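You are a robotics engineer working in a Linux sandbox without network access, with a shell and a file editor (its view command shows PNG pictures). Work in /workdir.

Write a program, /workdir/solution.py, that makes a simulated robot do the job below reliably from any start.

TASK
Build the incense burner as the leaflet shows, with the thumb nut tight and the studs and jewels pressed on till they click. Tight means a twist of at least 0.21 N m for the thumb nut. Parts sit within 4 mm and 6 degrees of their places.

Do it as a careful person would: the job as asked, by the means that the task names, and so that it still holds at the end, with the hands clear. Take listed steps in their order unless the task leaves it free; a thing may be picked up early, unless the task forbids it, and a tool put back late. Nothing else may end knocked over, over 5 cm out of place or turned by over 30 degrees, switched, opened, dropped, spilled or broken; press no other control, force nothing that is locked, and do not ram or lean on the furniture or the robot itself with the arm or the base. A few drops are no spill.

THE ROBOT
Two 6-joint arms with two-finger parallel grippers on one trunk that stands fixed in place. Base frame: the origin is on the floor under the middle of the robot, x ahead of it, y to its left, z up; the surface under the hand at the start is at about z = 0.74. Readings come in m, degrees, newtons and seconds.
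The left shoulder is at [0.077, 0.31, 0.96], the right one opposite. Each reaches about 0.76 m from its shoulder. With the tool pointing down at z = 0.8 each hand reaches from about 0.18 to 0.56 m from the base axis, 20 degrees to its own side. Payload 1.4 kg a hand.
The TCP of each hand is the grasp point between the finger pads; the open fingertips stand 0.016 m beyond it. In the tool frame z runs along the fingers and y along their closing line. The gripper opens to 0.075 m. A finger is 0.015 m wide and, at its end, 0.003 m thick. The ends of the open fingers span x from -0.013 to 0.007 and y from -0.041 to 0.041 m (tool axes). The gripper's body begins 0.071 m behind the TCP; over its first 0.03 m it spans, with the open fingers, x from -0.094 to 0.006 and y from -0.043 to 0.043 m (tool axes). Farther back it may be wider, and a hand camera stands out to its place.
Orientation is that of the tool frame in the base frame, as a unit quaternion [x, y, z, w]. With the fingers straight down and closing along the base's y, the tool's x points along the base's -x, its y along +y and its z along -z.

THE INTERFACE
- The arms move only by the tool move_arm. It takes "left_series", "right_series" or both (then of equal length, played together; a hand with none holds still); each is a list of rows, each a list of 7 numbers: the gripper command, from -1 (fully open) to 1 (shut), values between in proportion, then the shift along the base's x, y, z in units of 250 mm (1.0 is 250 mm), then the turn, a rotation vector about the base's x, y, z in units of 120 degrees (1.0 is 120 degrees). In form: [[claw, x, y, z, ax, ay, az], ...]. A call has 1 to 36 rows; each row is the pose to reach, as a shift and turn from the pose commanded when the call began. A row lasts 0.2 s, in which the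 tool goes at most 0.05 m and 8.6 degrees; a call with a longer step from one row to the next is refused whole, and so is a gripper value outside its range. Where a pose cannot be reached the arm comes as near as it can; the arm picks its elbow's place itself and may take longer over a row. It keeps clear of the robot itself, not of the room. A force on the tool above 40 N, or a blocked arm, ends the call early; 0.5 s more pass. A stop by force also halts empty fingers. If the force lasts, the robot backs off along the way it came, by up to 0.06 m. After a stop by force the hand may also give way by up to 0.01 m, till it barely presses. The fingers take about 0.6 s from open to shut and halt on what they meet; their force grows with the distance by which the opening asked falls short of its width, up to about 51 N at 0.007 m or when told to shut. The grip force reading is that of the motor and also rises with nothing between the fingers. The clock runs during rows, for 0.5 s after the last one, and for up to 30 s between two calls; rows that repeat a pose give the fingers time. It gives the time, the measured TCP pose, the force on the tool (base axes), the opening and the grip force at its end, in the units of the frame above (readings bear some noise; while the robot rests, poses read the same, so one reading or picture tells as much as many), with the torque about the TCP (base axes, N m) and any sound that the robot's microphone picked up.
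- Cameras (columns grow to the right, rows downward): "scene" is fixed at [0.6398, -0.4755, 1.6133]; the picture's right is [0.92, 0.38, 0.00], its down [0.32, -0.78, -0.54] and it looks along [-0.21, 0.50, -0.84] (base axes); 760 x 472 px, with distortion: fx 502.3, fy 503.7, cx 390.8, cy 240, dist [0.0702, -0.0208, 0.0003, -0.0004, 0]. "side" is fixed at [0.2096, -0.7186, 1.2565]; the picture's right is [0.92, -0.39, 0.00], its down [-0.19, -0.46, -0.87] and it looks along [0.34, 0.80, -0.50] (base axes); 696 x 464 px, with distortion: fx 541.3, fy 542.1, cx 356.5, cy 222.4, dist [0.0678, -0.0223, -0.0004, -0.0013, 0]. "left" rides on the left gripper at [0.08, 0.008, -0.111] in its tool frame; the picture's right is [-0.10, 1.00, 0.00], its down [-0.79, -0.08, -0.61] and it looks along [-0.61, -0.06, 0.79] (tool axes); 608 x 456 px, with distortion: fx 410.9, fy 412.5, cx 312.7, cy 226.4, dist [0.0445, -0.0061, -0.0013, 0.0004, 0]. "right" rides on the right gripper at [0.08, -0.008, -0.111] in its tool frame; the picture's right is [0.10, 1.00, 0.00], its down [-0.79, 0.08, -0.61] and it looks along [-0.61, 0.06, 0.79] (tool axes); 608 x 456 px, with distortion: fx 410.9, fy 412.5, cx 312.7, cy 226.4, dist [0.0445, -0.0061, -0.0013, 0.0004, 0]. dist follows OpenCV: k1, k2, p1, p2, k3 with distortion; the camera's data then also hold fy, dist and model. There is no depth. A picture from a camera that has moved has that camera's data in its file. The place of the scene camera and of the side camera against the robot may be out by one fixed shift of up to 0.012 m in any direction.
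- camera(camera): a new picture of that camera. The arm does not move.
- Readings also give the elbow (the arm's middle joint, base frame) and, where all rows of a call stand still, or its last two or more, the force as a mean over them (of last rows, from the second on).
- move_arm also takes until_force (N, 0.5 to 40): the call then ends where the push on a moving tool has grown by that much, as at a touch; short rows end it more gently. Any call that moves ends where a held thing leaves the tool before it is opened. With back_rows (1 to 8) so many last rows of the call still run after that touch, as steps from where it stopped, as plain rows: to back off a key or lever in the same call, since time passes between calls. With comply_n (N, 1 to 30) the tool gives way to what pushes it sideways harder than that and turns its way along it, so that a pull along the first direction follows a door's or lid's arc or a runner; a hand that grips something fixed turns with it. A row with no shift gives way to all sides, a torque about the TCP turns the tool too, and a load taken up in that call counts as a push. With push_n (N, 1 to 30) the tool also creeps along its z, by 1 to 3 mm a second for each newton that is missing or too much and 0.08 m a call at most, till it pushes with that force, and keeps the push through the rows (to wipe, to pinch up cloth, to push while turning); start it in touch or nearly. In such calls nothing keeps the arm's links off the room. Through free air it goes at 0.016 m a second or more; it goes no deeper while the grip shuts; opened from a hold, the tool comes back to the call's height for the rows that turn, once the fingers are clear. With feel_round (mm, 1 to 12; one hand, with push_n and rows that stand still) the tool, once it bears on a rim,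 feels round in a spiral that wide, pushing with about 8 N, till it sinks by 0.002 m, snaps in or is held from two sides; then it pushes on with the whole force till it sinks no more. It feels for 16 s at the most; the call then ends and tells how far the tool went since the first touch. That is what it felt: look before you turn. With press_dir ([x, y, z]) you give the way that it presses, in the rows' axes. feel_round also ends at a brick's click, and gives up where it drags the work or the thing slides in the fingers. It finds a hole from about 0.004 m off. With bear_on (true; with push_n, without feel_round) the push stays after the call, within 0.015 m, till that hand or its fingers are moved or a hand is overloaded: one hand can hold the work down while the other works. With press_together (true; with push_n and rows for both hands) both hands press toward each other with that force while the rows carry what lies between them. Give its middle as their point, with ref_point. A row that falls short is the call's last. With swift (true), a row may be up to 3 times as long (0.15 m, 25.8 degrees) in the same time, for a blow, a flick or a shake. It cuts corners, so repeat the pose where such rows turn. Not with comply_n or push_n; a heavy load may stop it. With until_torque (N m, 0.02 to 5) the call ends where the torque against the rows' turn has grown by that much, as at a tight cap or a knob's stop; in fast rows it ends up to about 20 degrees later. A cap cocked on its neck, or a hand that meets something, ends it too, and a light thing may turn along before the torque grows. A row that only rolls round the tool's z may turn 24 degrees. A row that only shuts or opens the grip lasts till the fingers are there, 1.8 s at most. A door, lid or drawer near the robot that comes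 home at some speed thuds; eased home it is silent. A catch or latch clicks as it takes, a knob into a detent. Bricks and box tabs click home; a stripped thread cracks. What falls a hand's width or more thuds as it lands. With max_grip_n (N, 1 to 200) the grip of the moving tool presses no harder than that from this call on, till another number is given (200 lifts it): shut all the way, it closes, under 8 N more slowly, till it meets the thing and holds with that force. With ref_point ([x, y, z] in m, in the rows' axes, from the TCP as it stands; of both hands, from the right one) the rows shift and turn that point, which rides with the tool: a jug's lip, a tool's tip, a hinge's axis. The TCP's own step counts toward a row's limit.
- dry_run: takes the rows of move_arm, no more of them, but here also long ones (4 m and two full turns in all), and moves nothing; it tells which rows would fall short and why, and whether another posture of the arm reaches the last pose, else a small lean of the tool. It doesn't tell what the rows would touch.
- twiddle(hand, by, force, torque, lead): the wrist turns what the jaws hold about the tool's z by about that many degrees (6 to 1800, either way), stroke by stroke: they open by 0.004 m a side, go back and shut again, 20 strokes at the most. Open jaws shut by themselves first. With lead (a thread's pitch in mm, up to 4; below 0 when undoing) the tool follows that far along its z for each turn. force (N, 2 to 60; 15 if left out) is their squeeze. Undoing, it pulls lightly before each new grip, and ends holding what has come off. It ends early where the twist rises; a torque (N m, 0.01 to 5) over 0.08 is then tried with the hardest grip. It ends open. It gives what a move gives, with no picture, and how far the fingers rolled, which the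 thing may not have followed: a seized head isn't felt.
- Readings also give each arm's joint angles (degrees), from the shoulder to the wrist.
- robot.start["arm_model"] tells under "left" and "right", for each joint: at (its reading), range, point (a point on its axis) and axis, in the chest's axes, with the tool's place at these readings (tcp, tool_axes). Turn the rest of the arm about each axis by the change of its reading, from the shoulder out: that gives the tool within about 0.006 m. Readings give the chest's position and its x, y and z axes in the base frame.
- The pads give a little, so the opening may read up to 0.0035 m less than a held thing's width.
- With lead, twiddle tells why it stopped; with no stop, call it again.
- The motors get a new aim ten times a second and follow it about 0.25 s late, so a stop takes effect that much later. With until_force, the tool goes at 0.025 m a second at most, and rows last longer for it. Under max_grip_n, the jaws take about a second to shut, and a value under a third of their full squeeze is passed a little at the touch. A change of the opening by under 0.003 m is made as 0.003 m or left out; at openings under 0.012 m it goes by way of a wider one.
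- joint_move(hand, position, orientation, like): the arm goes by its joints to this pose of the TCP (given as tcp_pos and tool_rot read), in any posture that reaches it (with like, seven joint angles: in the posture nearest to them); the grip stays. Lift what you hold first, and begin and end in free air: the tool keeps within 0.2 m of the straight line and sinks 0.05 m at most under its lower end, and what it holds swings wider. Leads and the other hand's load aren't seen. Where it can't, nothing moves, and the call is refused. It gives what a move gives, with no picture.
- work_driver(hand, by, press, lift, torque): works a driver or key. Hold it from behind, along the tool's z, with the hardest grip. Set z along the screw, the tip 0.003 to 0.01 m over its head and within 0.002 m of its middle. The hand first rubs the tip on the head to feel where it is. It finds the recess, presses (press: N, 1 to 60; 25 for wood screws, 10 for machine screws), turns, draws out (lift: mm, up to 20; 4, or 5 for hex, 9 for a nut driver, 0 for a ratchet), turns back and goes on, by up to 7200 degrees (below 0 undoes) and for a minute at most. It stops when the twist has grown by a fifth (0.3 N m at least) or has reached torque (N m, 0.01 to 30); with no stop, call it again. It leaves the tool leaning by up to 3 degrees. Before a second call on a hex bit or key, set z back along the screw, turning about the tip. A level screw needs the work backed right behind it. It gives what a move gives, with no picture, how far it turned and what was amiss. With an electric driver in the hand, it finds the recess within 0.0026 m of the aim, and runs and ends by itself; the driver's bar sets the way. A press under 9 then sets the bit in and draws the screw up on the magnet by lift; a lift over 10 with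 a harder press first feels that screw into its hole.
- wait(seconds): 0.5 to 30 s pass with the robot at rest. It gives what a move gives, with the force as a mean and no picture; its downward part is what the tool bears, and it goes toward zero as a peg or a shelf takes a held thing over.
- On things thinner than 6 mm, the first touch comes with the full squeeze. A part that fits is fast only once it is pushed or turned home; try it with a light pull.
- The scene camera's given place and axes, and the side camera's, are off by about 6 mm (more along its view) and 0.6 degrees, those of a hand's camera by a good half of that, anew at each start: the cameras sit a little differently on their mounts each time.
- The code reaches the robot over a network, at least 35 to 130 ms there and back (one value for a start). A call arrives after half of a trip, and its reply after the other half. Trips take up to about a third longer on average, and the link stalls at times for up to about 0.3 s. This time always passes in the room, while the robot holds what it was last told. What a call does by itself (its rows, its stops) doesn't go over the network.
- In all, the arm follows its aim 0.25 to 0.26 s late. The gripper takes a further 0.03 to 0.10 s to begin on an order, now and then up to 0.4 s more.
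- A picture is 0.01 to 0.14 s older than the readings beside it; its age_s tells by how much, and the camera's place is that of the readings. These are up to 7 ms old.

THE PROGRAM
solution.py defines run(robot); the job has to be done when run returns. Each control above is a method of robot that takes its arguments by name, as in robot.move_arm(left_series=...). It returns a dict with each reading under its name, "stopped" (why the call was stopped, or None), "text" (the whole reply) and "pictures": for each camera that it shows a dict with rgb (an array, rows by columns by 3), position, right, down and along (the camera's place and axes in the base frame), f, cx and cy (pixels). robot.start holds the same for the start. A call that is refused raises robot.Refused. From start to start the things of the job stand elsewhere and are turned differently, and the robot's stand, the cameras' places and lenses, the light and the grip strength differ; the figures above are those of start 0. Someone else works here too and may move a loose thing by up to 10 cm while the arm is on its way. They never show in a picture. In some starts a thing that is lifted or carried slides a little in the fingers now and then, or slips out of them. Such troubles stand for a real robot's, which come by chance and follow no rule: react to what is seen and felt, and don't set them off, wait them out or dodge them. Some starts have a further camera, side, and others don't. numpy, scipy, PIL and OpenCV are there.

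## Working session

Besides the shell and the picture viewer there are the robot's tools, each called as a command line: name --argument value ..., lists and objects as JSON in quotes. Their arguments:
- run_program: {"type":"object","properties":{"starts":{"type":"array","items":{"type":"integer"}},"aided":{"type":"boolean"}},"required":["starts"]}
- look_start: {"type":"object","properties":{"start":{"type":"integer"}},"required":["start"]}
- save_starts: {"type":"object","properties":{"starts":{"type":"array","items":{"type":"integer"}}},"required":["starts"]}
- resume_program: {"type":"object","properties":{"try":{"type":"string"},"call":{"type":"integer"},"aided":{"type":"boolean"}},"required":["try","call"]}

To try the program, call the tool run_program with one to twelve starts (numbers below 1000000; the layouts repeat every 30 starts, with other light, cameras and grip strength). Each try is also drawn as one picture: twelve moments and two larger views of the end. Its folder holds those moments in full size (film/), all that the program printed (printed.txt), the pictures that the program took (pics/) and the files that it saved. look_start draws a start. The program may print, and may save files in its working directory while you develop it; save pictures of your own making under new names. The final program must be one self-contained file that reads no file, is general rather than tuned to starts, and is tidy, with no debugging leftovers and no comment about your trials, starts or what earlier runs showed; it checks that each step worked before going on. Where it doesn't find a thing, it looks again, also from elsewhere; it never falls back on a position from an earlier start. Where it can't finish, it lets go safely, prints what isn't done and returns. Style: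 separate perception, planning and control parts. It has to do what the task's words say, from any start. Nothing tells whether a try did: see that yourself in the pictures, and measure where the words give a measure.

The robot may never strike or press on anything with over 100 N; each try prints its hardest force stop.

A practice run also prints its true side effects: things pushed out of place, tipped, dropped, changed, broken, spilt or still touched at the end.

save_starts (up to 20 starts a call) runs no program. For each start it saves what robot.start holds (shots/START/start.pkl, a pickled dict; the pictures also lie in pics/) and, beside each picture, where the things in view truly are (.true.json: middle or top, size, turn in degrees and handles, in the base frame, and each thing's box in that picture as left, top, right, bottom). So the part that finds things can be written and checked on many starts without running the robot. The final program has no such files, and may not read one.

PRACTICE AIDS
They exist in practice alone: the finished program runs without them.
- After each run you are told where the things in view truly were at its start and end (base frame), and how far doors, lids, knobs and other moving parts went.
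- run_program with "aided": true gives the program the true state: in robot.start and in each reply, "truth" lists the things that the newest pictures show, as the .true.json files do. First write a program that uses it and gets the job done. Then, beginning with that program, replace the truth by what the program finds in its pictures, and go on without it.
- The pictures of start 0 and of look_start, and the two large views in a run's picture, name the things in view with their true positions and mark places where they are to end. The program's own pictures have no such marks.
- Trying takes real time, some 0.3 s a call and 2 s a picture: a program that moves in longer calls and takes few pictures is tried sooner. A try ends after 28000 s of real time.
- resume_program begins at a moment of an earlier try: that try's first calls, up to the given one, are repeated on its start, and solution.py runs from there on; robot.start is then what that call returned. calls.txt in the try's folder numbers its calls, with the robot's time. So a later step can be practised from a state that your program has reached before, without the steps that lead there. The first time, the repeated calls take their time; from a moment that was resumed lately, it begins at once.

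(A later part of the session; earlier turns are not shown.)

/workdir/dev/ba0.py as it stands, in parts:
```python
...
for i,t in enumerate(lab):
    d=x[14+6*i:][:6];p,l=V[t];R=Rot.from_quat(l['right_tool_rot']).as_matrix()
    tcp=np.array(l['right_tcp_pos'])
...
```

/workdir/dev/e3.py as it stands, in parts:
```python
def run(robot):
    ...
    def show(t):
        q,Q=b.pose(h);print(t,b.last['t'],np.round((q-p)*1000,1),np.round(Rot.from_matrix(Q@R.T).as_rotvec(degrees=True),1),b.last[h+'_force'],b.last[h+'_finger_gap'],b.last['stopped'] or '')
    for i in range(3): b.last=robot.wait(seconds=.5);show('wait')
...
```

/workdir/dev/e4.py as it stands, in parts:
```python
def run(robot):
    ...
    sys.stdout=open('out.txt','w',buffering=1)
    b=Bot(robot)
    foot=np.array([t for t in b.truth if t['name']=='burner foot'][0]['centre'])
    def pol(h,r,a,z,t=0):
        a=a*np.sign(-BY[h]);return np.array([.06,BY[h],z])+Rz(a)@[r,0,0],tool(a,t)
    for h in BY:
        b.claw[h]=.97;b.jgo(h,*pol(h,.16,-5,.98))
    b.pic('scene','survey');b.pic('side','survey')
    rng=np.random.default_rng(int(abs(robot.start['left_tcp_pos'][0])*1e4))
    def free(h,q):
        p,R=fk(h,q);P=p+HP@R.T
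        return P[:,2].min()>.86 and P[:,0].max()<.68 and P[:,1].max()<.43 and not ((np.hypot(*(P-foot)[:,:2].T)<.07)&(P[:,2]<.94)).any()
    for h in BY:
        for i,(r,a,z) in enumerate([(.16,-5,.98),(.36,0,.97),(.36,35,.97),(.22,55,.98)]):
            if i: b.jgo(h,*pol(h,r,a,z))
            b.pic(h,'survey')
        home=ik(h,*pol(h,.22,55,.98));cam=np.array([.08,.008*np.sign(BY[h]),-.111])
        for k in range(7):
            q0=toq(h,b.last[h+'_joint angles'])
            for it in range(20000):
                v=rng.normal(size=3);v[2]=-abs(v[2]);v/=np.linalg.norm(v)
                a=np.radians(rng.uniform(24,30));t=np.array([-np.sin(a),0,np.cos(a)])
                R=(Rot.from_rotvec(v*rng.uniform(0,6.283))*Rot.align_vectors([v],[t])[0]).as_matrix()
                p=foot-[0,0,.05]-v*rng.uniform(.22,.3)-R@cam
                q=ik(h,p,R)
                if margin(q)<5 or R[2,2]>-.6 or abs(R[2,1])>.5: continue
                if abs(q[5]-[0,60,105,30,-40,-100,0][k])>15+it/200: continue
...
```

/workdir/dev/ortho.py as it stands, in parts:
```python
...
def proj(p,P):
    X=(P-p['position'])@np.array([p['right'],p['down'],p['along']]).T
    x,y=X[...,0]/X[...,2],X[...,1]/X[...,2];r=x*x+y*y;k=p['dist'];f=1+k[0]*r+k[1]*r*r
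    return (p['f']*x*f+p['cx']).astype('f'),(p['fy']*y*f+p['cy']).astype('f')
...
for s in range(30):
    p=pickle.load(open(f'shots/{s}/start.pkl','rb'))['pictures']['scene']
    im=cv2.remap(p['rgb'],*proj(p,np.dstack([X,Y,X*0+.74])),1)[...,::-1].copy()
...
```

View /workdir/dev/v.png

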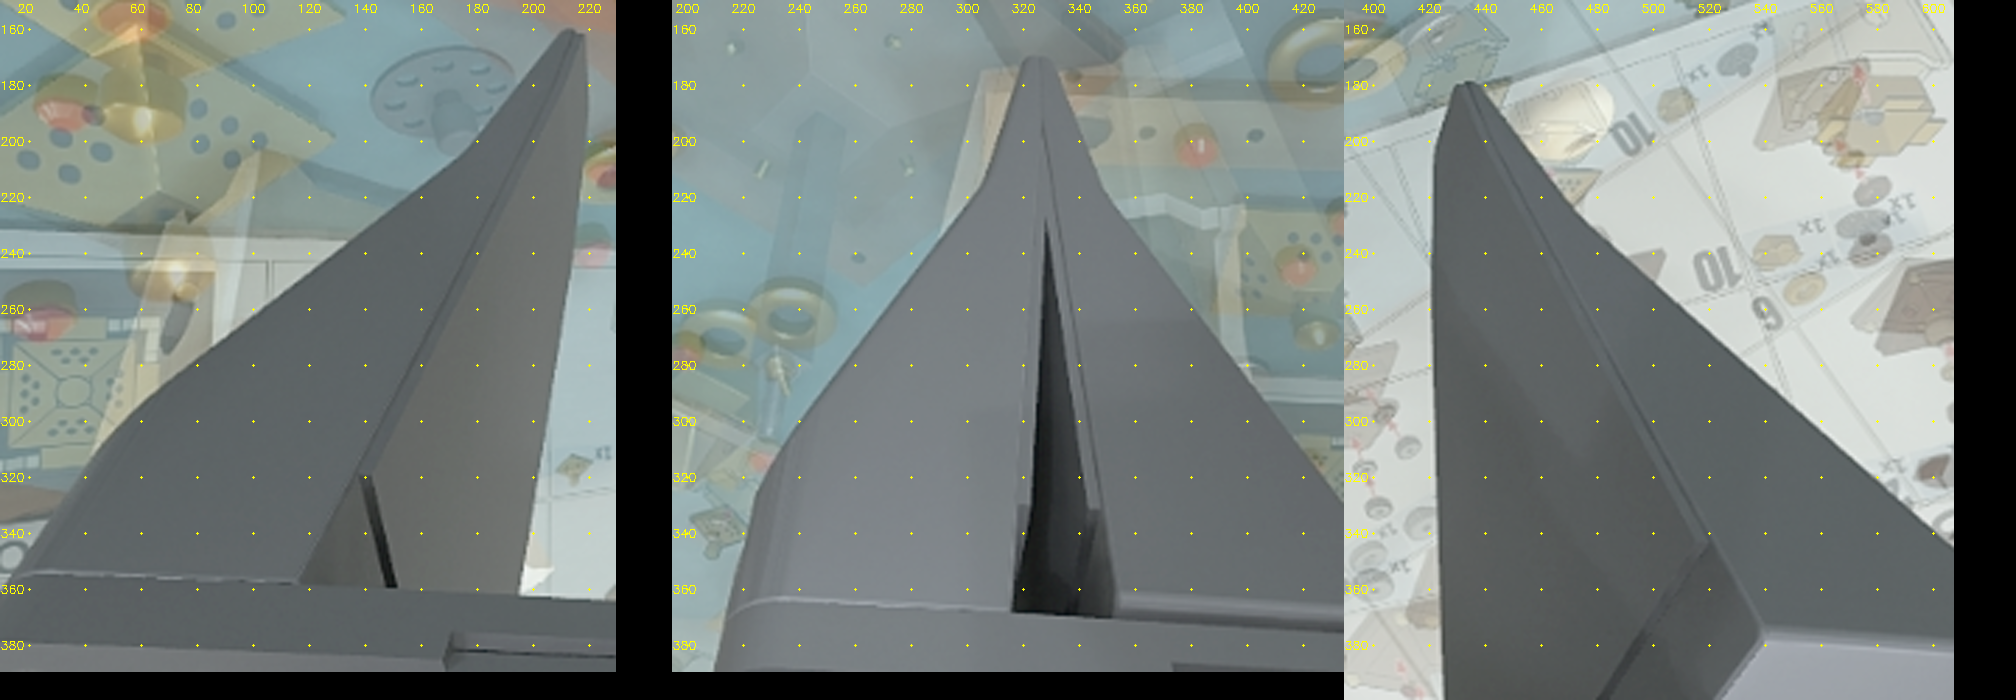

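View /workdir/dev/v2.png

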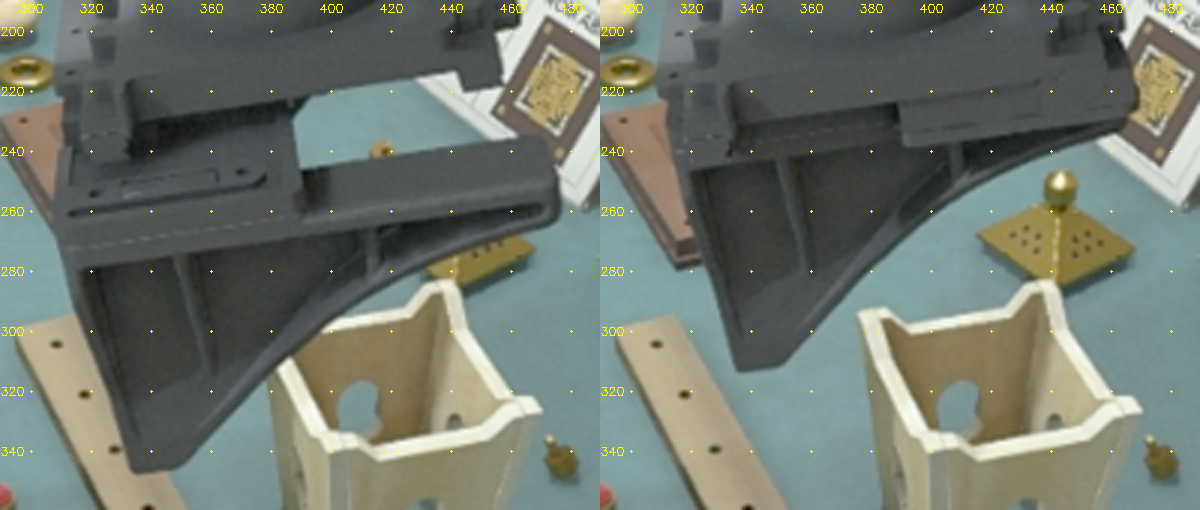

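```bash
mkdir -p /workdir/src && cd /workdir && cat > src/a_geometry.py <<'E'
"""Builds the incense burner of the leaflet with two arms.

Sections: geometry, the kit's shapes, the robot's model, perception, planning,
control, and the steps of the job. Lengths are metres and angles degrees,
except in the shape tables (millimetres) and in twists (radians).
"""
import itertools
import math
import os

os.environ.setdefault('OPENBLAS_NUM_THREADS', '1')

import cv2
import numpy as np

cv2.setNumThreads(1)

# =============================================================================
# Geometry
# =============================================================================

MM = 0.001
TABLE_Z = 0.74
UP = np.array([0.0, 0.0, 1.0])


def norm(v):
    return math.sqrt(float(np.dot(v, v)))


def unit(v):
    v = np.asarray(v, float)
    return v / np.maximum(np.linalg.norm(v, axis=-1, keepdims=True), 1e-12)


def wrap(angle, period=360.0):
    return (angle + period / 2) % period - period / 2


def heading(v):
    return math.degrees(math.atan2(v[1], v[0]))


def angle_between(a, b):
    return math.degrees(math.acos(max(-1.0, min(1.0, np.dot(a, b) / (norm(a) * norm(b))))))


def shift(x=0.0, y=0.0, z=0.0):
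    pose = np.eye(4)
    pose[:3, 3] = x, y, z
    return pose


def _plane_turn(i, j, angle):
    c, s = math.cos(math.radians(angle)), math.sin(math.radians(angle))
    pose = np.eye(4)
    pose[i, i], pose[i, j], pose[j, i], pose[j, j] = c, -s, s, c
    return pose


def turn_x(angle):
    return _plane_turn(1, 2, angle)


def turn_y(angle):
    return _plane_turn(2, 0, angle)


def turn_z(angle):
    return _plane_turn(0, 1, angle)


def inverse(pose):
    out = np.eye(4)
    out[:3, :3] = pose[:3, :3].T
    out[:3, 3] = -pose[:3, 3] @ pose[:3, :3]
    return out


def apply(pose, points):
    return np.asarray(points) @ pose[:3, :3].T + pose[:3, 3]


def moved(pose, offset=(0, 0, 0), rotation=None):
    """The pose shifted, and turned about its own origin by a rotation vector."""
    out = pose.copy()
    out[:3, 3] += offset
    if rotation is not None:
        out[:3, :3] = cv2.Rodrigues(np.array(rotation, float))[0] @ pose[:3, :3]
    return out


def twisted(pose, twist):
    return moved(pose, twist[:3], twist[3:])


def twist_between(start, end):
    rotation = cv2.Rodrigues(end[:3, :3] @ start[:3, :3].T)[0][:, 0]
    return np.concatenate([end[:3, 3] - start[:3, 3], rotation])


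def cross_matrix(v):
    return np.array([[0, -v[2], v[1]], [v[2], 0, -v[0]], [-v[1], v[0], 0]])


def lever(offset):
    """Carries a twist about one point over to a point that lies `offset` from it."""
    out = np.eye(6)
    out[:3, 3:] = -cross_matrix(offset)
    return out


def twist_axes(rotation):
    out = np.zeros((6, 6))
    out[:3, :3] = out[3:, 3:] = rotation
    return out


def pose_from_reading(position, quaternion):
    q = unit(quaternion)
    k = cross_matrix(q[:3])
    pose = shift(*position)
    pose[:3, :3] = np.eye(3) + 2 * q[3] * k + 2 * k @ k
    return pose


def spread(shift_mm, turn_deg):
    """Standard deviations of a twist."""
    return np.concatenate([np.broadcast_to(shift_mm, 3) * MM, np.radians(np.broadcast_to(turn_deg, 3))])


def along_polyline(corners, spacing):
    """Evenly spread points on a polyline, with their tangents."""
    points, tangents = [], []
    for a, b in zip(corners[:-1], corners[1:]):
        count = max(1, round(norm(b - a) / spacing))
        points.append(a + np.outer((np.arange(count) + 0.5) / count, b - a))
        tangents.append(np.tile(unit(b - a), (count, 1)))
    return np.concatenate(points), np.concatenate(tangents)


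E
cat > src/b_shapes.py <<'E'
# =============================================================================
# The kit's shapes
# =============================================================================

TABLE, BRASS, WOOD, CREAM, RED, GREY = range(6)
QUARTERS = [turn_z(90 * k) for k in range(4)]


class Solid:
    """A round or square solid, given by its anticlockwise (radius, height) profile."""

    CELL = 0.25 * MM
    BORDER = 24

    def __init__(self, form, colour, profile, pose=None, fourfold=False, stretch=0.0, outlined=True):
        self.round = form == 'round'
        self.colour, self.fourfold, self.outlined = colour, fourfold, outlined
        self.profile = np.array(profile, float) * MM
        self.stretch = stretch * MM
        self.pose = np.eye(4) if pose is None else pose
        self.to_local = None if pose is None else inverse(pose)
        self.copies = [q @ self.pose for q in QUARTERS] if fourfold else [self.pose]
        side = unit(np.roll(self.profile, -1, 0) - self.profile)
        self.normals = np.stack([side[:, 1], -side[:, 0]], 1)
        self._tabulate_distance()

    def _tabulate_distance(self):
        self.floor = self.profile[:, 1].min() - self.BORDER * self.CELL
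        cells = (self.profile - [0, self.floor]) / self.CELL
        width, height = (cells.max(0) + self.BORDER).astype(int)
        inside = np.zeros((height, width), np.uint8)
        cv2.fillPoly(inside, [np.round(cells).astype(np.int32)], 1)
        depth, height_over = (cv2.distanceTransform(m, cv2.DIST_L2, 5) for m in (inside, 1 - inside))
        self.table = (height_over - np.maximum(depth - 1, 0)) * self.CELL

    def distance(self, points):
        """Signed distance of points from the surface, negative inside."""
        if self.fourfold:
            a, b = np.abs(points[..., 0]), np.abs(points[..., 1])
            points = np.stack([np.maximum(a, b), np.minimum(a, b), points[..., 2]], -1)
        if self.to_local is not None:
            points = apply(self.to_local, points)
        x, y = np.abs(points[..., 0]), np.abs(points[..., 1])
        radius = np.sqrt(x * x + y * y) if self.round else np.maximum(x, y - self.stretch)
        u, v = radius / self.CELL + 0.5, (points[..., 2] - self.floor) / self.CELL + 0.5
        cu = np.minimum(u, self.table.shape[1] - 1)
        cv = np.minimum(np.maximum(v, 0), self.table.shape[0] - 1)
        return self.table[cv.astype(int), cu.astype(int)] + np.sqrt((u - cu) ** 2 + (v - cv) ** 2) * self.CELL

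    def _ring(self, radius, height, spacing):
        """Points round the solid at one level, with outward directions."""
        if self.round:
            angle = np.linspace(0, 2 * math.pi, max(10, int(2 * math.pi * radius / spacing)), endpoint=False)
            outward = np.stack([np.cos(angle), np.sin(angle), 0 * angle], 1)
            return outward * radius + height * UP, outward
        points, tangents = along_polyline(self._corners(radius, height)[[0, 1, 2, 3, 0]], spacing)
        return points, np.cross(tangents, UP)

    def _corners(self, radius, height):
        signs = np.array([[1, 1, 1], [-1, 1, 1], [-1, -1, 1], [1, -1, 1]])
        return signs * [radius, radius + self.stretch, height]

    def creases(self, spacing):
        """Rows of (point, tangent, normal of one face, normal of the other face)."""
        rows = []
        for i, (radius, height) in enumerate(self.profile):
            before, after = self.normals[i - 1], self.normals[i]
            if radius > 0:
                points, outward = self._ring(radius, height, spacing)
                faces = [outward * n[0] + UP * n[1] for n in (before, after)]
                rows.append(np.stack([points, np.cross(UP, outward), *faces], 1))
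            following = self.profile[(i + 1) % len(self.profile)]
            if not self.round and radius > 0 and abs(after[0]) > 0.1:
                for k in range(4):
                    ends = [self._corners(*level)[k] for level in ((radius, height), following)]
                    points, tangents = along_polyline(ends, spacing)
                    faces = [np.tile(QUARTERS[j % 4][:3, 0] * after[0] + UP * after[1], (len(points), 1))
                             for j in (k, k + 1)]
                    rows.append(np.stack([points, tangents, *faces], 1))
        rows = np.concatenate(rows)
        return np.concatenate([rows @ c[:3, :3].T + np.outer([1, 0, 0, 0], c[:3, 3]) for c in self.copies])

    def limbs(self, eye, spacing):
        """Lines along which a round solid curves away from the eye: (points, tangents, normals)."""
        found = []
        for copy in self.copies if self.round else ():
            e = (eye - copy[:3, 3]) @ copy[:3, :3]
            reach, toward = math.hypot(e[0], e[1]) + 1e-9, math.atan2(e[1], e[0])
            for a, b, n in zip(self.profile, np.roll(self.profile, -1, 0), self.normals):
                cosine = (a[0] - n[1] * (e[2] - a[1]) / n[0]) / reach if n[0] > 0.1 else 1
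                for sign in (-1, 1) if abs(cosine) < 1 else ():
                    angle = toward + sign * math.acos(cosine)
                    outward = copy[:3, 0] * math.cos(angle) + copy[:3, 1] * math.sin(angle)
                    ends = [copy[:3, 3] + outward * r + copy[:3, 2] * z for r, z in (a, b)]
                    points, tangents = along_polyline(ends, spacing)
                    found.append((points, tangents, np.tile(outward * n[0] + copy[:3, 2] * n[1], (len(points), 1))))
        return found


def rod(form, colour, radius, bottom, top, bore=0.0, **options):
    return Solid(form, colour, [(bore, bottom), (radius, bottom), (radius, top), (bore, top)], **options)


def at_mm(x, y, z):
    return shift(x * MM, y * MM, z * MM)


def circle(radius, pose):
    angle = np.linspace(0, 2 * math.pi, 13)
    return apply(pose, np.stack([np.cos(angle), np.sin(angle), 0 * angle], 1) * radius * MM / math.cos(math.pi / 12))


class Shape:
    """A kind of part: solids, and marks (polyline, normal) that repeat on all four sides."""

    def __init__(self, name, solids, marks=(), period=0, edges_below=1.0):
        self.name, self.solids, self.period = name, solids, period
        rows = [s.creases(3 * MM)[:, 0] for s in solids]
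        cloud = np.concatenate(rows)
        self.low, self.high = cloud.min(0), cloud.max(0)
        self.centre = np.array([0, 0, (self.low[2] + self.high[2]) / 2])
        self.size = np.linalg.norm(cloud - self.centre, axis=1).max()
        self.radius = np.linalg.norm(cloud[:, :2], axis=1).max()
        cell = min(max(self.size / 4, 4 * MM), 14 * MM)
        self.cloud = cloud[np.unique(np.round(cloud / cell), axis=0, return_index=True)[1]]
        self.spacing = self.size / 18
        rows = np.concatenate([s.creases(self.spacing) for s in solids if s.outlined])
        rows = [rows[rows[:, 0, 2] < edges_below]]
        self.sharp = np.einsum('ij,ij->i', rows[0][:, 2], rows[0][:, 3]) < math.cos(math.radians(36))
        for (line, normal), q in itertools.product(marks, QUARTERS):
            points, tangents = along_polyline(apply(q, line), self.spacing)
            facing = np.tile(q[:3, :3] @ normal, (len(points), 1))
            rows.append(np.stack([points, tangents, facing, facing], 1))
        self.edges = np.concatenate(rows)
        self.sharp = np.concatenate([self.sharp, np.ones(len(self.edges) - len(self.sharp), bool)])

    def distance(self, points):
        return np.minimum.reduce([s.distance(points) for s in self.solids])

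    def first_hit(self, origins, directions, lengths):
        """How far rays go before they enter the shape; infinity for those that do not."""
        toward = self.centre - origins
        middle = np.einsum('ij,ij->i', toward, directions)
        half = np.sqrt(np.maximum(self.size ** 2 - np.einsum('ij,ij->i', toward, toward) + middle ** 2, 0))
        travelled, end = np.maximum(middle - half, 0), np.minimum(middle + half, lengths)
        hit = np.full(len(origins), np.inf)
        live = np.flatnonzero(travelled < end)
        stride = np.arange(6) * min(max(self.size / 60, 0.4 * MM), 1.5 * MM)
        while len(live):
            reach = travelled[live, None] + stride
            gap = self.distance(origins[live, None] + directions[live, None] * reach[..., None])
            inside = gap < -0.1 * MM
            entered = inside.any(1)
            hit[live[entered]] = reach[entered, inside[entered].argmax(1)]
            travelled[live] = reach[:, -1] + np.maximum(gap[:, -1], stride[1])
            live = live[~entered & (travelled[live] < end[live])]
        return hit

    def hides(self, eye, points):
        sight = eye - points
        length = np.linalg.norm(sight, axis=1)
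        return np.isfinite(self.first_hit(points, sight / length[:, None], length))

    def outline(self, eye):
        """The edges seen from `eye`: points, tangents and, on silhouettes, outward normals."""
        points, tangents, first, second = self.edges.transpose(1, 0, 2)
        sight = unit(eye - points)
        a, b = np.einsum('ij,ij->i', sight, first), np.einsum('ij,ij->i', sight, second)
        silhouette = (a > 0) != (b > 0)
        keep = silhouette | (self.sharp & (np.minimum(a, b) > 0.15))
        pieces = [(points[keep], tangents[keep], (unit(first + second) * silhouette[:, None])[keep])]
        for solid in self.solids:
            pieces += solid.limbs(eye, self.spacing) if solid.outlined else []
        points, tangents, outward = (np.concatenate(column) for column in zip(*pieces))
        seen = ~self.hides(eye, points + outward * 0.3 * MM + unit(eye - points) * 0.5 * MM)
        return points[seen], tangents[seen], outward[seen]


E
cat > dev/dims.py <<'E'
# parametric shapes for measuring
D0=dict(
foot=dict(lz=7.2,tp=69.6,tz=20,pb=47.3,pt=16,ptz=44,h=58,hr=3,pr=33.7,pl=5.5,prad=2,rw=5.3,sq=143.5,tr=2.8),
stud=dict(pr=2.7,pl=10,cz=7.5,tip=.7),
jewel=dict(bz=8,g0=6.5,g1=3.5),
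band=dict(ri=9.5,c=3,ci=2),
bead=dict(ri=9,r0=15,r1=19.5,r2=23),
neck=dict(ri=9,r0=19,r1=19,z0=12),
capital=dict(z0=10,b=22,b1=22,h=5.7),
washer=dict(ri=3.5),
nut=dict(ri=3,r=14.3),
body=dict(b=31,w=6,m=88,n0=22,n1=34,wz=45,wr=11),
liner=dict(b=26,t=29,w=1.2,tw=17,tt=1.5),
grate=dict(z0=3,k=5.5,k1=5.5),
lid=dict(s=26,z0=6,z1=8,p=6,z2=33,k=8,z3=37,z4=48,k1=2),
strip=dict(w=15,l=80,h=12),
)
def make(n,d):
    g=type('G',(),d)
    if n=='foot':
        sl=math.degrees(math.atan2(g.ptz-g.tz,g.pb-g.pt));pz=g.tz+(g.pb-g.pr)*math.tan(math.radians(sl))
        return Shape(n,[Solid('square',WOOD,[(0,0),(72,0),(72,g.lz),(g.tp,g.lz),(g.tp,g.tz),(g.pb,g.tz),(g.pt,g.ptz),(0,g.ptz)]),rod('square',GREY,g.rw,g.ptz,g.sq),rod('round',GREY,g.tr,g.sq,164),rod('round',BRASS,g.prad,0,g.pl,pose=at_mm(g.pr,0,pz)@turn_y(sl),fourfold=True)],[(circle(g.hr,at_mm(g.h,g.h,g.tz)),UP)],90)
    if n=='stud': return Shape(n,[Solid('round',BRASS,[(0,-10),(g.pr,-10),(g.pr,g.pl-10),(7,g.pl-10),(7,g.cz),(g.tip,12),(0,12)])])
    if n=='jewel': return Shape(n,[rod('round',BRASS,8,0,g.bz),Solid('round',RED,[(0,g.bz),(g.g0,g.bz),(g.g1,12),(0,12)])])
    if n=='band': return Shape(n,[Solid('round',BRASS,[(cx+r*math.cos(math.radians(a)),cz+r*math.sin(math.radians(a))) for cx,cz,r,a0 in [(19-g.c,g.c,g.c,-90),(19-g.c,10-g.c,g.c,0),(g.ri+g.ci,10-g.ci,g.ci,90),(g.ri+g.ci,g.ci,g.ci,180)] for a in (a0,a0+30,a0+60,a0+90)])])
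    if n=='bead': return Shape(n,[Solid('round',CREAM,[(g.ri,0),(g.r0,0),(g.r1,4),(g.r2,10),(24,16),(g.r2,22),(g.r1,28),(g.r0,32),(g.ri,32)])])
    if n=='neck': return Shape(n,[Solid('round',WOOD,[(g.ri,0),(g.r0,0),(g.r1,g.z0),(28,g.z0),(28,24),(g.ri,24)])])
    if n=='capital': return Shape(n,[Solid('square',WOOD,[(g.h,0),(42,0),(42,g.z0),(g.b,g.z0),(g.b1,26),(g.h,26)])],period=90)
    if n=='washer': return Shape(n,[rod('round',GREY,13,0,6,g.ri)])
    if n=='nut': return Shape(n,[rod('round',GREY,g.r,0,15,g.ri)])
    if n=='body':
        o=lambda z:g.b+(43.5-g.b)*z/100
        rim=lambda w:np.array([(o(100)-w,-o(100)+w,100),(o(100)-w,-g.n1,100),(o(g.m)-w,-g.n0,g.m),(o(g.m)-w,g.n0,g.m),(o(100)-w,g.n1,100),(o(100)-w,o(100)-w,100)])*MM
        return Shape(n,[Solid('square',CREAM,[(g.b-g.w,0),(g.b,0),(o(g.m),g.m),(o(g.m)-g.w,g.m)]),rod('square',CREAM,3,g.m,99,pose=at_mm(39.5,36,0),stretch=3.5,fourfold=True,outlined=False)],[(rim(0),UP),(rim(g.w),UP)],90,(g.m-1)*MM)
    if n=='liner': return Shape(n,[Solid('square',BRASS,[(0,0),(g.b,0),(g.t,36),(g.t-g.w,36),(g.b-g.w,2),(0,2)]),rod('square',BRASS,(44-g.t)/2,36-g.tt,36,pose=at_mm((44+g.t)/2,0,0),stretch=g.tw-(44-g.t)/2,fourfold=True)],period=90)
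    if n=='grate': return Shape(n,[Solid('round',GREY,[(0,0),(21,0),(21,g.z0),(g.k,g.z0),(g.k1,21),(0,21)])])
    if n=='lid': return Shape(n,[Solid('square',BRASS,[(0,0),(g.s,0),(g.s,g.z0),(30.5,g.z0),(30.5,g.z1),(g.p,g.z2),(0,g.z2)]),Solid('round',BRASS,[(0,g.z2),(4,g.z2),(g.k,g.z3),(g.k,g.z4),(g.k1,53),(0,53)])],period=90)
    if n=='strip': return Shape(n,[rod('square',CREAM,g.w,0,g.h,stretch=g.l-g.w)],period=180)
NAMES={'burner foot':'foot','brass band':'band','turned bead':'bead','flared neck':'neck','square capital':'capital','thick washer':'washer','burner body':'body','brass liner':'liner','iron grate':'grate','pierced lid':'lid','thumb nut':'nut','brass corner stud':'stud','red jewel':'jewel'}
E
cat > src/d_robot.py <<'E'
# =============================================================================
# The robot's model
# =============================================================================

SIDES = {'left': 1, 'right': -1}
OTHER = {'left': 'right', 'right': 'left'}
FULL_GAP = 75 * MM
FINGERTIP = 16 * MM

# Joints: base turn, shoulder, elbow, wrist pitch, wrist yaw, wrist roll.
JOINT_LOW = np.array([-100.0, -60, 22, -88, -80, -118])
JOINT_HIGH = np.array([100.0, 118, 172, 88, 80, 118])
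SHOULDER_OUT, UPPER_ARM, WRIST_LINK = 0.02, 0.264, 0.074
FOREARM, FOREARM_KINK = math.hypot(0.245, 0.06), math.atan2(0.06, 0.245)
WRIST_TO_TCP = np.array([0.044, 0.0, 0.1663])

# What a hand's camera sees of one finger's outline; y counts from the pad.
FINGER_OUTLINE = np.array([(-30, 1, -28), (-5, 0, 16), (4, 0, 16), (4.5, 2, 15.5), (5, 6, -10), (5.5, 20, -44)]) * MM
FINGER_BASE = np.array([(6, 2, -71), (6, 25, -71), (6, 24, -52), (-60, 2, -55), (-60, 24, -58)]) * MM


def arm_base(side):
    return np.array([0.06, 0.3 * SIDES[side], 0.96])


def joints_from_reading(side, angles):
    sign = -SIDES[side]
    return np.array([sign * angles[0], angles[1], angles[3], angles[4], sign * (90 - angles[5]), sign * angles[6]])


def arm_chain(side, joints):
    """The tool's pose, a point on each joint's axis, and those axes."""
    turn, shoulder, elbow, pitch, yaw, roll = np.radians(joints)
    out = np.array([math.cos(turn), math.sin(turn), 0.0])
    across = np.array([-out[1], out[0], 0.0])

    def leaning(angle):
        return out * math.sin(angle) + UP * math.cos(angle)

    link, link_up = leaning(shoulder + elbow + pitch), leaning(shoulder + elbow + pitch - math.pi / 2)
    points = np.cumsum([arm_base(side), out * SHOULDER_OUT, leaning(shoulder) * UPPER_ARM,
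                        leaning(shoulder + elbow - FOREARM_KINK) * FOREARM, link * WRIST_LINK, 0 * UP], 0)
    z, level_y = link * math.cos(yaw) + across * math.sin(yaw), across * math.cos(yaw) - link * math.sin(yaw)
    tool = np.eye(4)
    tool[:3, 0] = level_y * math.sin(roll) - link_up * math.cos(roll)
    tool[:3, 1] = level_y * math.cos(roll) + link_up * math.sin(roll)
    tool[:3, 2] = z
    tool[:3, 3] = points[5] + tool[:3, :3] @ WRIST_TO_TCP
    return tool, points, np.array([UP, across, across, across, link_up, z])


def tool_pose(side, joints):
    return arm_chain(side, joints)[0]


def arm_jacobian(side, joints):
    tool, points, axes = arm_chain(side, joints)
    return np.concatenate([np.cross(axes, tool[:3, 3] - points), axes], 1).T


def solve_joints(side, tool, margin=0.0):
    """Joint angles for a tool pose, or None if they come nearer than `margin` to a limit."""
    x, y, z = tool[:3, 3] - tool[:3, :3] @ WRIST_TO_TCP - arm_base(side)
    turn = math.atan2(y, x)
    c, s = math.cos(turn), math.sin(turn)
    sideways = tool[1, :3] * c - tool[0, :3] * s
    yaw = math.asin(max(-1.0, min(1.0, sideways[2])))
    roll = math.atan2(sideways[0], sideways[1])
    dip = math.atan2(-tool[2, 2], tool[0, 2] * c + tool[1, 2] * s)
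    reach, rise = math.hypot(x, y) - SHOULDER_OUT - WRIST_LINK * math.cos(dip), z + WRIST_LINK * math.sin(dip)
    cosine = (reach ** 2 + rise ** 2 - UPPER_ARM ** 2 - FOREARM ** 2) / (2 * UPPER_ARM * FOREARM)
    if abs(cosine) > 1:
        return None
    bend = math.acos(cosine)
    shoulder = math.atan2(reach, rise) - math.atan2(FOREARM * math.sin(bend), UPPER_ARM + FOREARM * cosine)
    elbow = bend + FOREARM_KINK
    joints = np.degrees([turn, shoulder, elbow, dip + math.pi / 2 - shoulder - elbow, yaw, roll])
    return joints if joint_margin(joints) >= margin else None


def joint_margin(joints):
    return min((joints - JOINT_LOW).min(), (JOINT_HIGH - joints).min())


def tool_attitude(azimuth, tilt):
    """Fingers down, then swung forward by `tilt`; the camera is behind them, seen along `azimuth`."""
    return turn_z(azimuth) @ turn_y(180 - tilt)


E
cat > src/e_picture.py <<'E'
# =============================================================================
# Perception: pictures and outline fitting
# =============================================================================


class Picture:
    """One camera picture with its lens and its nominal place."""

    def __init__(self, name, data):
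        self.name = name
        self.focal = np.array([data['f'], data.get('fy', data['f'])], float)
        self.middle = np.array([data['cx'], data['cy']], float)
        self.distortion = np.array(data.get('dist', np.zeros(5)), float)
        self.nominal = shift(*data['position'])
        u, _, vt = np.linalg.svd(np.array([data['right'], data['down'], data['along']], float).T)
        self.nominal[:3, :3] = u @ vt
        rgb = np.asarray(data['rgb'], np.float32)
        self.height, self.width = rgb.shape[:2]
        self.rgb = cv2.GaussianBlur(rgb, (0, 0), 0.7)
        self.finger_gap = None
        self.mount = None
        self.finger_masks = {}

    def project(self, points):
        """Pixels of points given in the camera's frame."""
        flat = points[..., :2] / np.maximum(points[..., 2:], 1e-3)
        x, y = flat[..., 0], flat[..., 1]
        k1, k2, p1, p2 = self.distortion[:4]
        r2 = np.minimum(x * x + y * y, 2.0)
        radial = 1 + r2 * (k1 + k2 * r2)
        bent = np.stack([x * radial + 2 * p1 * x * y + p2 * (r2 + 2 * x * x),
                         y * radial + 2 * p2 * x * y + p1 * (r2 + 2 * y * y)], -1)
        return bent * self.focal + self.middle

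    def rays(self, pixels):
        """Unit directions, in the camera's frame, through pixels."""
        rays = np.ones(np.shape(pixels)[:-1] + (3,))
        rays[..., :2] = (pixels - self.middle) / self.focal
        for _ in range(3):
            rays[..., :2] += (pixels - self.project(rays)) / self.focal
        return unit(rays)

    def contains(self, pixels, border=2):
        return ((pixels >= border) & (pixels <= [self.width - 1 - border, self.height - 1 - border])).all(-1)

    def lookup(self, image, pixels):
        columns = np.clip(pixels[..., 0] + 0.5, 0, self.width - 1).astype(int)
        return image[np.clip(pixels[..., 1] + 0.5, 0, self.height - 1).astype(int), columns]

    def mask_fingers(self, mount, gap):
        """Marks where a hand's own fingers are in its picture."""
        self.mount, self.finger_gap = mount, gap
        for sign in (-1, 1):
            mask = np.zeros((self.height, self.width), np.uint8)
            for corners in (FINGER_OUTLINE[:5], np.concatenate([FINGER_OUTLINE[[0, 4, 5]], FINGER_BASE])):
                pixels = self.project(apply(inverse(mount), (corners + [0, gap / 2, 0]) * [1, sign, 1]))
                cv2.fillConvexPoly(mask, cv2.convexHull(np.round(pixels).astype(np.int32)), 1)
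            self.finger_masks[sign] = cv2.dilate(mask, np.ones((5, 5), np.uint8)).astype(bool)

    def shows(self, points):
        """Which points of the camera's frame lie in the picture and not behind the hand."""
        pixels = self.project(points)
        shown = self.contains(pixels) & (points[..., 2] > 0.03)
        if self.mount is not None:
            local, eye = apply(self.mount, points), self.mount[:3, 3]
            sight = local - eye
            shown &= sight[..., 2] > -0.68 * sight[..., 0]
            for sign, mask in self.finger_masks.items():
                between = (sign * local[..., 1] < self.finger_gap / 2 + 0.5 * MM) & (local[..., 2] < 0.04)
                between &= sign * (0.85 * local[..., 1] + 0.15 * eye[1]) < self.finger_gap / 2 - 0.5 * MM
                shown &= between | ~self.lookup(mask, pixels)
        return shown

    def edge_strength(self, pixels, normals, offsets):
        """Contrast across edges, at offsets along their normals; a change of hue counts extra."""
        step = offsets[1] - offsets[0]
        pad = max(1, round(1 / step))
        reach = offsets[0] + step * np.arange(-pad, len(offsets) + pad)
        sideways = normals[:, ::-1] * [1, -1]
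        line = (pixels[:, None] + normals[:, None] * reach[:, None]).astype(np.float32)
        colour = sum(cv2.remap(self.rgb, line + (sideways[:, None] * k).astype(np.float32), None, cv2.INTER_LINEAR,
                               borderMode=cv2.BORDER_REPLICATE) for k in (-1.2, 0, 1.2)) / 3
        return contrast(colour[:, :-2 * pad], colour[:, 2 * pad:], colour.mean((1, 2))[:, None])


def contrast(before, after, brightness):
    change, hue = after - before, unit(after + before + 4)
    lighter = np.einsum('...k,...k->...', change, hue)
    other = np.maximum(np.einsum('...k,...k->...', change, change) - lighter ** 2, 0)
    return np.sqrt(lighter ** 2 + 12 * other) / (brightness + 30)


class Outline:
    """Edge points of a model, as a picture should show them, and how they move with the model's pose."""

    def __init__(self, picture, pose, points, tangents, outward):
        placed = apply(pose, points)
        self.pixels = picture.project(placed)
        slopes = (picture.project(placed[:, None] + np.eye(3) * 1e-5) - self.pixels[:, None]) / 1e-5
        along = unit(np.einsum('nk,nkj->nj', tangents @ pose[:3, :3].T, slopes))
        self.normals = along[:, ::-1] * [1, -1]
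        by_shift = np.einsum('nkj,nj->nk', slopes, self.normals)
        swelling = np.sign(np.einsum('nk,nk->n', by_shift, outward @ pose[:3, :3].T))
        self.jacobian = np.column_stack([by_shift, np.cross(placed - pose[:3, 3], by_shift), swelling])

    def match(self, picture, reach):
        """For each point, the offset of the edge that answers to it, and a weight from 0 to 1."""
        offsets = np.arange(-reach - 1, reach + 1.01, 0.5)
        strength = picture.edge_strength(self.pixels, self.normals, offsets)
        left, middle, right = strength[:, :-2], strength[:, 1:-1], strength[:, 2:]
        peaks = middle * ((middle >= left) & (middle > right))
        best = (peaks / (peaks + 0.5) * np.exp(-0.5 * (offsets[1:-1] / (0.6 * reach)) ** 2)).argmax(1)
        a, b, c, peak = (v[np.arange(len(best)), best] for v in (left, middle, right, peaks))
        between = np.clip(0.5 * (a - c) / np.minimum(a - 2 * b + c, -1e-9), -0.5, 0.5)
        return offsets[1:-1][best] + 0.5 * between, peak ** 2 / (peak ** 2 + 0.15 ** 2)


class Fit:
    """A pose in a camera's frame at which a model's outline lies on the picture's edges."""

    INDEPENDENT_POINTS = 30
    PIXEL_NOISE = 0.5
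    SWELLING = 0.35

    def __init__(self, picture, outline_at, start, prior, covariance, reaches=(5, 4, 3, 2, 2)):
        self.pose, self.support, self.count = start, 0.0, 0
        self.information, self.pull = np.zeros((6, 6)), np.zeros(6)
        stiffness = np.zeros((7, 7))
        stiffness[:6, :6], stiffness[6, 6] = np.linalg.inv(covariance), self.SWELLING ** -2
        swelling = 0.0
        for number, reach in enumerate(reaches):
            if number in (0, len(reaches) - 2):
                model = outline_at(self.pose)
                self.count = len(model[0])
            if self.count < 12:
                return
            self.outline = Outline(picture, self.pose, *model)
            offsets, weights = self.outline.match(picture, reach)
            jacobian = self.outline.jacobian
            away = np.append(twist_between(prior, self.pose), 0)
            step = np.append(np.zeros(6), swelling)
            share = min(1.0, self.INDEPENDENT_POINTS / (weights.sum() + 1e-6)) / self.PIXEL_NOISE ** 2
            for scale in (reach / 2, reach / 3, reach / 4):
                misses = offsets - jacobian @ step
                trust = share * weights / (1 + (misses / scale) ** 2)
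                normal, pull = jacobian.T @ (jacobian * trust[:, None]), jacobian.T @ (offsets * trust)
                step = np.linalg.solve(normal + stiffness, pull - stiffness @ away)
            self.pose, swelling = twisted(self.pose, step[:6]), step[6]
        self.misses, self.weights = offsets - jacobian @ step, weights
        self.support = float(np.mean(weights * np.exp(-0.5 * (self.misses / 0.9) ** 2)))
        coupling = normal[:6, 6] / (normal[6, 6] + stiffness[6, 6])
        self.information = normal[:6, :6] - np.outer(coupling, normal[6, :6])
        self.pull = pull[:6] - coupling * pull[6] - self.information @ step[:6]
        away = twist_between(prior, self.pose)
        self.surprise = math.sqrt(away @ stiffness[:6, :6] @ away)


E
cat > dev/load.py <<'E'
import glob,pickle,time,sys
for f in sorted(glob.glob('/workdir/src/*.py')): exec(compile(open(f).read(),f,'exec'))
np.set_printoptions(precision=2,suppress=True,linewidth=200)
def entries(run):
    for t,c,r,l in pickle.load(open(f'/workdir/runs/{run}/log.pkl','rb')):
        p=Picture(c,r['pictures'][c]);p.raw=r['pictures'][c]['rgb'];p.tag=t;p.l=l;p.run=run
        if c in SIDES:
            p.tool=pose_from_reading(l[c+'_tcp_pos'],l[c+'_tool_rot']);p.q=joints_from_reading(c,l[c+'_joint angles'])
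            p.mask_fingers(inverse(p.tool)@p.nominal,l[c+'_finger_gap'])
        yield p
def draw(p,pix,sc=3,pad=12,size=None,cols=None):
    lo=np.maximum(pix.min(0)-pad,0).astype(int);hi=np.minimum(pix.max(0)+pad,[p.width,p.height]).astype(int)
    if size: sc=size/max(hi-lo)
    im=(255*(np.clip(p.rgb[lo[1]:hi[1],lo[0]:hi[0],::-1],0,255)/255.)**.65).astype(np.uint8)
    im=cv2.resize(im,None,fx=sc,fy=sc,interpolation=cv2.INTER_CUBIC)
    for i,u in enumerate((pix-lo+.5)*sc-.5): cv2.circle(im,(int(u[0]*16),int(u[1]*16)),14,(0,255,0) if cols is None or cols[i] else (0,0,255),-1,cv2.LINE_AA,4)
    return im
def sheet(ims,cols,out='/workdir/dev/v.png'):
    h=max(i.shape[0] for i in ims); w=max(i.shape[1] for i in ims)
    ims=[cv2.copyMakeBorder(i,0,h-i.shape[0],0,w-i.shape[1],0) for i in ims]
    while len(ims)%cols: ims.append(np.zeros_like(ims[0]))
    cv2.imwrite(out,np.vstack([np.hstack(ims[i:i+cols]) for i in range(0,len(ims),cols)]))
def label(im,t): cv2.putText(im,t,(2,12),0,.42,(0,255,255),1);return im
RUNS6=['006_start%d'%s for s in (0,1,3,7,9,17,21,44)]
E
cat > dev/fingers.py <<'E'
exec(open('dev/load.py').read())
from scipy.optimize import least_squares
groups=[]
for run in RUNS6:
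    E=list(entries(run))
    for h in SIDES:
        P=[p for p in E if p.name==h]
        P=[p for p in P if p.finger_gap>.07][:2]+[p for p in P if p.finger_gap<.002][:1]+[p for p in P if .01<p.finger_gap<.04][:2]
        m=np.mean([twist_between(P[0].mount,p.mount) for p in E if p.name==h],0)
        groups.append(dict(P=P,m=twisted(P[0].mount,m),d=np.zeros(6),run=run,h=h))
N=[14,4,1,8,12]
def model(F,gap):
    pts=[];tan=[]
    for s in (-1,1):
        C=(F+[0,gap/2,0])*[1,s,1]
        for i,n in enumerate(N):
            if i<2 and gap<.05: continue
            pts.append(C[i]+np.outer((np.arange(n)+.5)/n,C[i+1]-C[i]));tan.append(np.tile(unit(C[i+1]-C[i]),(n,1)))
    return np.concatenate(pts),np.concatenate(tan)
F0=FINGER_OUTLINE.copy();F=F0.copy()
for g in groups:
    best=None
    for dx,dy,dz in itertools.product(np.arange(-8,8.1,.7),np.arange(-6,6.1,.7),[-6,-3,0,3,6]):
        p=g['P'][0];d=np.r_[g['m'][:3,:3]@[dx,dy,dz]*MM,0,0,0];pts,tan=model(F,p.finger_gap)
        o=Outline(p,inverse(twisted(g['m'],d)),pts,tan,pts*0);s=p.edge_strength(o.pixels,o.normals,np.arange(-2,3.)).max(1);s=(s/(s+.3)).mean()
        if best is None or s>best[0]: best=(s,d)
    g['d']=best[1]
for reach in [8,6,4,3,2,2]:
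    obs=[]
    for g in groups:
        for p in g['P']:
            pts,tan=model(F,p.finger_gap);o=Outline(p,inverse(twisted(g['m'],g['d'])),pts,tan,pts*0);off,w=o.match(p,reach)
            obs.append((o.pixels+o.normals*off[:,None],o.normals,w))
    def res(x):
        Fx=F0+x[:18].reshape(6,3)*MM;out=[x[:18]/3,[(Fx[2,2]-.016)*1e4,(Fx[1,2]-.016)*3e3,Fx[1,1]*1e4,Fx[2,1]*1e4]];k=0
        for i,g in enumerate(groups):
            d=x[18+6*i:24+6*i];out.append(d/[3,3,3,4,4,4]);T=inverse(twisted(g['m'],d*MM))
            for p in g['P']:
                t,n,w=obs[k];k+=1
                out.append(((p.project(apply(T,model(Fx,p.finger_gap)[0]))-t)*n).sum(1)*w*1.5)
        return np.concatenate(out)
    s=least_squares(res,np.r_[(F-F0).ravel(),np.concatenate([g['d'] for g in groups])]/MM,loss='soft_l1',max_nfev=5)
    F=F0+s.x[:18].reshape(6,3)*MM
    for i,g in enumerate(groups): g['d']=s.x[18+6*i:24+6*i]*MM
    print(reach,np.sqrt(np.mean(s.fun**2))/1.5,np.median(np.abs(s.fun))/1.5)
print(F/MM)
for g in groups: print(g['run'],g['h'],g['m'][:3,3]/MM,g['m'][:3,:3].T@g['d'][:3]/MM,np.degrees(g['m'][:3,:3].T@g['d'][3:]),[p.finger_gap for p in g['P']])
pickle.dump({(g['run'],g['h']):twisted(g['m'],g['d']) for g in groups},open('dev/mounts.pkl','wb'))
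E
time python3 dev/fingers.py
```

```text
8 1.4119731649397356 0.7735989379369786
6 1.0203296021450328 0.614601396004604
4 0.8942899490167092 0.5023606328162614
3 0.7745847512586774 0.4523490742078897
2 0.7422415103607066 0.43678228573916894
2 0.7366542872944426 0.43884934213631793
[[-39.34   0.87 -24.57]
 [ -5.99  -0.73  13.16]
 [  6.19  -0.28  15.78]
 [  7.39   1.72  14.64]
 [  7.34   6.72 -12.91]
 [  7.56  19.65 -44.51]]
006_start0 left [  80.64    9.15 -111.14] [ 0.81  1.34 -0.65] [-0.08  0.19 -0.24] [0.0749, 0.0749, 0.0, 0.0381, 0.0189]
006_start0 right [  80.51   -8.03 -110.84] [-0.5   0.92 -0.9 ] [-0.09  0.34  0.07] [0.0749, 0.0749, 0.0, 0.0381]
006_start1 left [  80.5     9.27 -111.  ] [-2.23  0.85  0.61] [0.14 0.02 0.25] [0.0751, 0.0751, 0.0, 0.0381, 0.0187]
006_start1 right [  80.4    -8.19 -110.77] [-2.73  1.07  1.65] [-0.13 -0.27  0.09] [0.0745, 0.0745, 0.0, 0.0374]
006_start3 left [  80.61    9.29 -111.12] [-5.19  1.97 -0.73] [ 0.17 -0.1   0.15] [0.075, 0.075, 0.0, 0.0378, 0.0192]
006_start3 right [  80.04   -8.14 -110.32] [ 1.65  0.32 -7.61] [0.06 0.09 0.22] [0.075, 0.075, 0.0, 0.0381, 0.0189]
006_start7 left [  80.72    9.18 -111.08] [-0.64  3.2   6.91] [-0.08  0.27 -0.38] [0.075, 0.075, 0.0, 0.038, 0.0184]
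006_start7 right [  80.45   -8.33 -110.78] [ 3.29 -0.49  2.03] [-0.05 -0.22  0.  ] [0.075, 0.075, 0.0, 0.038, 0.0186]
006_start9 left [  80.56    9.22 -111.09] [ 3.51 -0.64 -1.53] [-0.07  0.23 -0.11] [0.0749, 0.0749, 0.0, 0.0378, 0.0183]
006_start9 right [  80.47   -7.93 -110.8 ] [ 2.17 -0.74 -0.41] [ 0.06 -0.5   0.08] [0.0749, 0.0749, 0.0, 0.0378, 0.0187]
006_start17 left [  80.69    9.21 -111.2 ] [-1.9  -2.76 -0.6 ] [ 0.22 -0.09 -0.11] [0.0748, 0.0748, 0.0, 0.0379, 0.0187]
006_start17 right [  80.54   -8.11 -110.77] [-0.3  -2.96 -2.17] [-0.11 -0.07 -0.14] [0.0747, 0.0747, 0.0]
006_start21 left [  80.66    9.31 -111.09] [-3.22 -0.67  1.06] [-0.01 -0.04 -0.16] [0.0745, 0.0745, 0.0, 0.0376, 0.0191]
006_start21 right [  80.51   -8.23 -110.82] [-1.5   1.75  1.46] [ 0.    0.18 -0.11] [0.0748, 0.0748, 0.0]
006_start44 left [  80.72    9.33 -111.13] [-3.89  0.12  4.45] [-0.03  0.01  0.13] [0.0749, 0.0749, 0.0, 0.038, 0.019]
006_start44 right [  80.42   -8.08 -110.77] [-2.02  0.23  8.66] [ 0.19 -0.1   0.07] [0.0749, 0.0749, 0.0, 0.0376, 0.019]
real	0m41.729s
user	0m40.575s
sys	0m0.563s
```

```bash
cd /workdir && cat > dev/t1.py <<'E'
exec(open('dev/load.py').read())
M=pickle.load(open('dev/mounts.pkl','rb'))
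F=np.array([[-39.34,0.87,-24.57],[-5.99,-0.73,13.16],[6.19,-0.28,15.78],[7.39,1.72,14.64],[7.34,6.72,-12.91],[7.56,19.65,-44.51]])*MM
src=open('dev/fingers.py').read();exec(src[src.index('N=['):src.index('F0=')])
import collections
A=collections.defaultdict(list)
for run in RUNS6:
    for p in entries(run):
        if p.name in SIDES:
            pts,tan=model(F,p.finger_gap);o=Outline(p,inverse(M[run,p.name]),pts,tan,pts*0);off,w=o.match(p,3)
            A[p.name,round(p.finger_gap/.019)].append(np.where(w>.5,off,np.nan))
np.set_printoptions(precision=1,linewidth=250)
for k in sorted(A):
    if k[1]!=1: print(k,len(A[k]));print(np.nanmedian(A[k],0).reshape(2,-1))
E
python3 dev/t1.py 2>/dev/null
```

```text
('left', 0) 32
[[ 0.7  1.1  0.8  0.9  0.9  0.9  1.   1.1  1.1  1.1  1.1  1.1  1.1  1.1  1.1  1.1  1.1  1.1  1.1  1.1  1. ]
 [-0.7 -1.1 -0.6 -0.7 -0.8 -0.9 -0.9 -1.  -1.1 -1.3 -1.4 -1.3 -1.3 -1.3 -1.3 -1.3 -1.3 -1.3 -1.2 -1.3 -1.2]]
('left', 2) 8
[[ 1.5 -0.5 -0.7 -0.8 -0.6 -0.6 -0.7 -0.8 -0.6 -0.6 -0.5 -0.5 -0.5 -0.6 -0.6 -0.6 -0.7 -0.7 -0.7 -0.8 -0.8]
 [-1.3  0.3  0.9  0.9  0.8  0.9  0.8  0.8  0.8  0.6  0.5  0.6  0.6  0.6  0.6  0.7  0.7  0.7  0.7  0.9  0.8]]
('left', 3) 8
[[ 0.9  0.7  0.5  0.3  0.4  0.4  0.3  0.1 -0.  -0.1  0.3  0.5  0.9  1.3  0.7  0.1  0.5  0.7  1.4  0.1 -0.3 -0.2 -0.2 -0.2 -0.2 -0.1 -0.2 -0.3 -0.2 -0.2 -0.2 -0.2 -0.2 -0.1 -0.3 -0.2 -0.2 -0.3 -0.4]
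 [-0.8 -0.8 -0.6 -0.5 -0.2 -0.2 -0.   0.1  0.3  0.2  0.  -0.3 -0.7 -1.1 -0.7 -0.3 -0.4 -0.5 -1.3  0.2  0.4  0.4  0.5  0.5  0.5  0.4  0.4  0.3  0.2  0.2  0.3  0.3  0.2  0.2  0.2  0.2  0.2  0.1  0.2]]
('left', 4) 32
[[ 0.4  0.3  0.2  0.2 -0.  -0.1 -0.1 -0.2 -0.4 -0.4 -0.2  0.3  0.5  0.9  0.3 -0.2  0.2  0.5  1.5  0.4  0.2  0.3  0.3  0.4  0.4  0.4  0.3  0.3  0.3  0.3  0.3  0.3  0.3  0.3  0.3  0.3  0.3  0.3  0.4]
 [-0.4 -0.3 -0.2 -0.   0.   0.1  0.3  0.3  0.5  0.6  0.3 -0.1 -0.4 -0.7 -0.3  0.2  0.1 -0.1 -1.1 -0.2 -0.  -0.1 -0.1 -0.1 -0.2 -0.2 -0.3 -0.2 -0.3 -0.3 -0.3 -0.3 -0.3 -0.3 -0.3 -0.3 -0.3 -0.3 -0.4]]
('right', 0) 32
[[ 0.5  0.9  0.5  0.5  0.6  0.7  0.8  0.8  1.   1.1  1.1  1.   1.   1.   1.   1.   0.9  0.8  0.9  0.9  1. ]
 [-0.7 -1.  -0.6 -0.7 -0.8 -0.8 -0.9 -0.9 -1.  -0.9 -0.9 -0.9 -1.  -0.9 -0.9 -0.9 -0.9 -0.8 -0.8 -0.8 -0.8]]
('right', 2) 6
[[ 1.3 -0.7 -1.1 -1.1 -1.  -1.  -1.  -0.9 -0.9 -0.8 -0.7 -0.7 -0.7 -0.7 -0.8 -0.7 -0.9 -0.8 -0.9 -0.9 -1.1]
 [-1.7  0.4  0.8  0.8  0.9  0.9  0.8  0.7  0.8  0.8  0.8  0.8  0.8  0.8  0.9  0.9  0.8  1.   1.   1.   1.1]]
('right', 3) 5
[[ 0.8  0.9  0.6  0.4  0.4  0.   0.1 -0.1 -0.1 -0.2 -0.1  0.3  0.6  1.   0.9  0.1  0.2  0.5  1.4 -0.2 -0.4 -0.3 -0.3 -0.2 -0.2 -0.2 -0.2 -0.5 -0.4 -0.1 -0.4 -0.1 -0.1 -0.1 -0.1 -0.2 -0.2 -0.1 -0.2]
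 [-0.7 -0.6 -0.5 -0.4 -0.3 -0.3  0.2 -0.2  0.2  0.1 -0.1 -0.6 -0.9 -1.2 -0.7 -0.4 -0.6 -0.9 -1.6  0.1  0.2  0.2  0.2  0.1  0.1  0.3  0.1  0.2  0.1  0.1  0.1  0.1  0.2  0.2  0.2  0.2  0.3  0.3  0.3]]
('right', 4) 27
[[ 0.4  0.3  0.2  0.1 -0.1 -0.2 -0.3 -0.4 -0.5 -0.7 -0.3  0.1  0.4  0.7  0.2 -0.3 -0.2 -0.   1.4  0.3  0.1  0.1  0.1  0.2  0.2  0.3  0.3  0.2  0.3  0.2  0.3  0.2  0.3  0.2  0.2  0.3  0.3  0.3  0.3]
 [-0.2 -0.3 -0.2 -0.1  0.   0.1  0.2  0.3  0.4  0.5  0.2 -0.2 -0.5 -0.9 -0.2  0.2 -0.1 -0.3 -1.4 -0.5 -0.2 -0.2 -0.2 -0.3 -0.3 -0.4 -0.3 -0.2 -0.2 -0.2 -0.1 -0.2 -0.3 -0.2 -0.3 -0.1 -0.2 -0.2 -0.1]]
```

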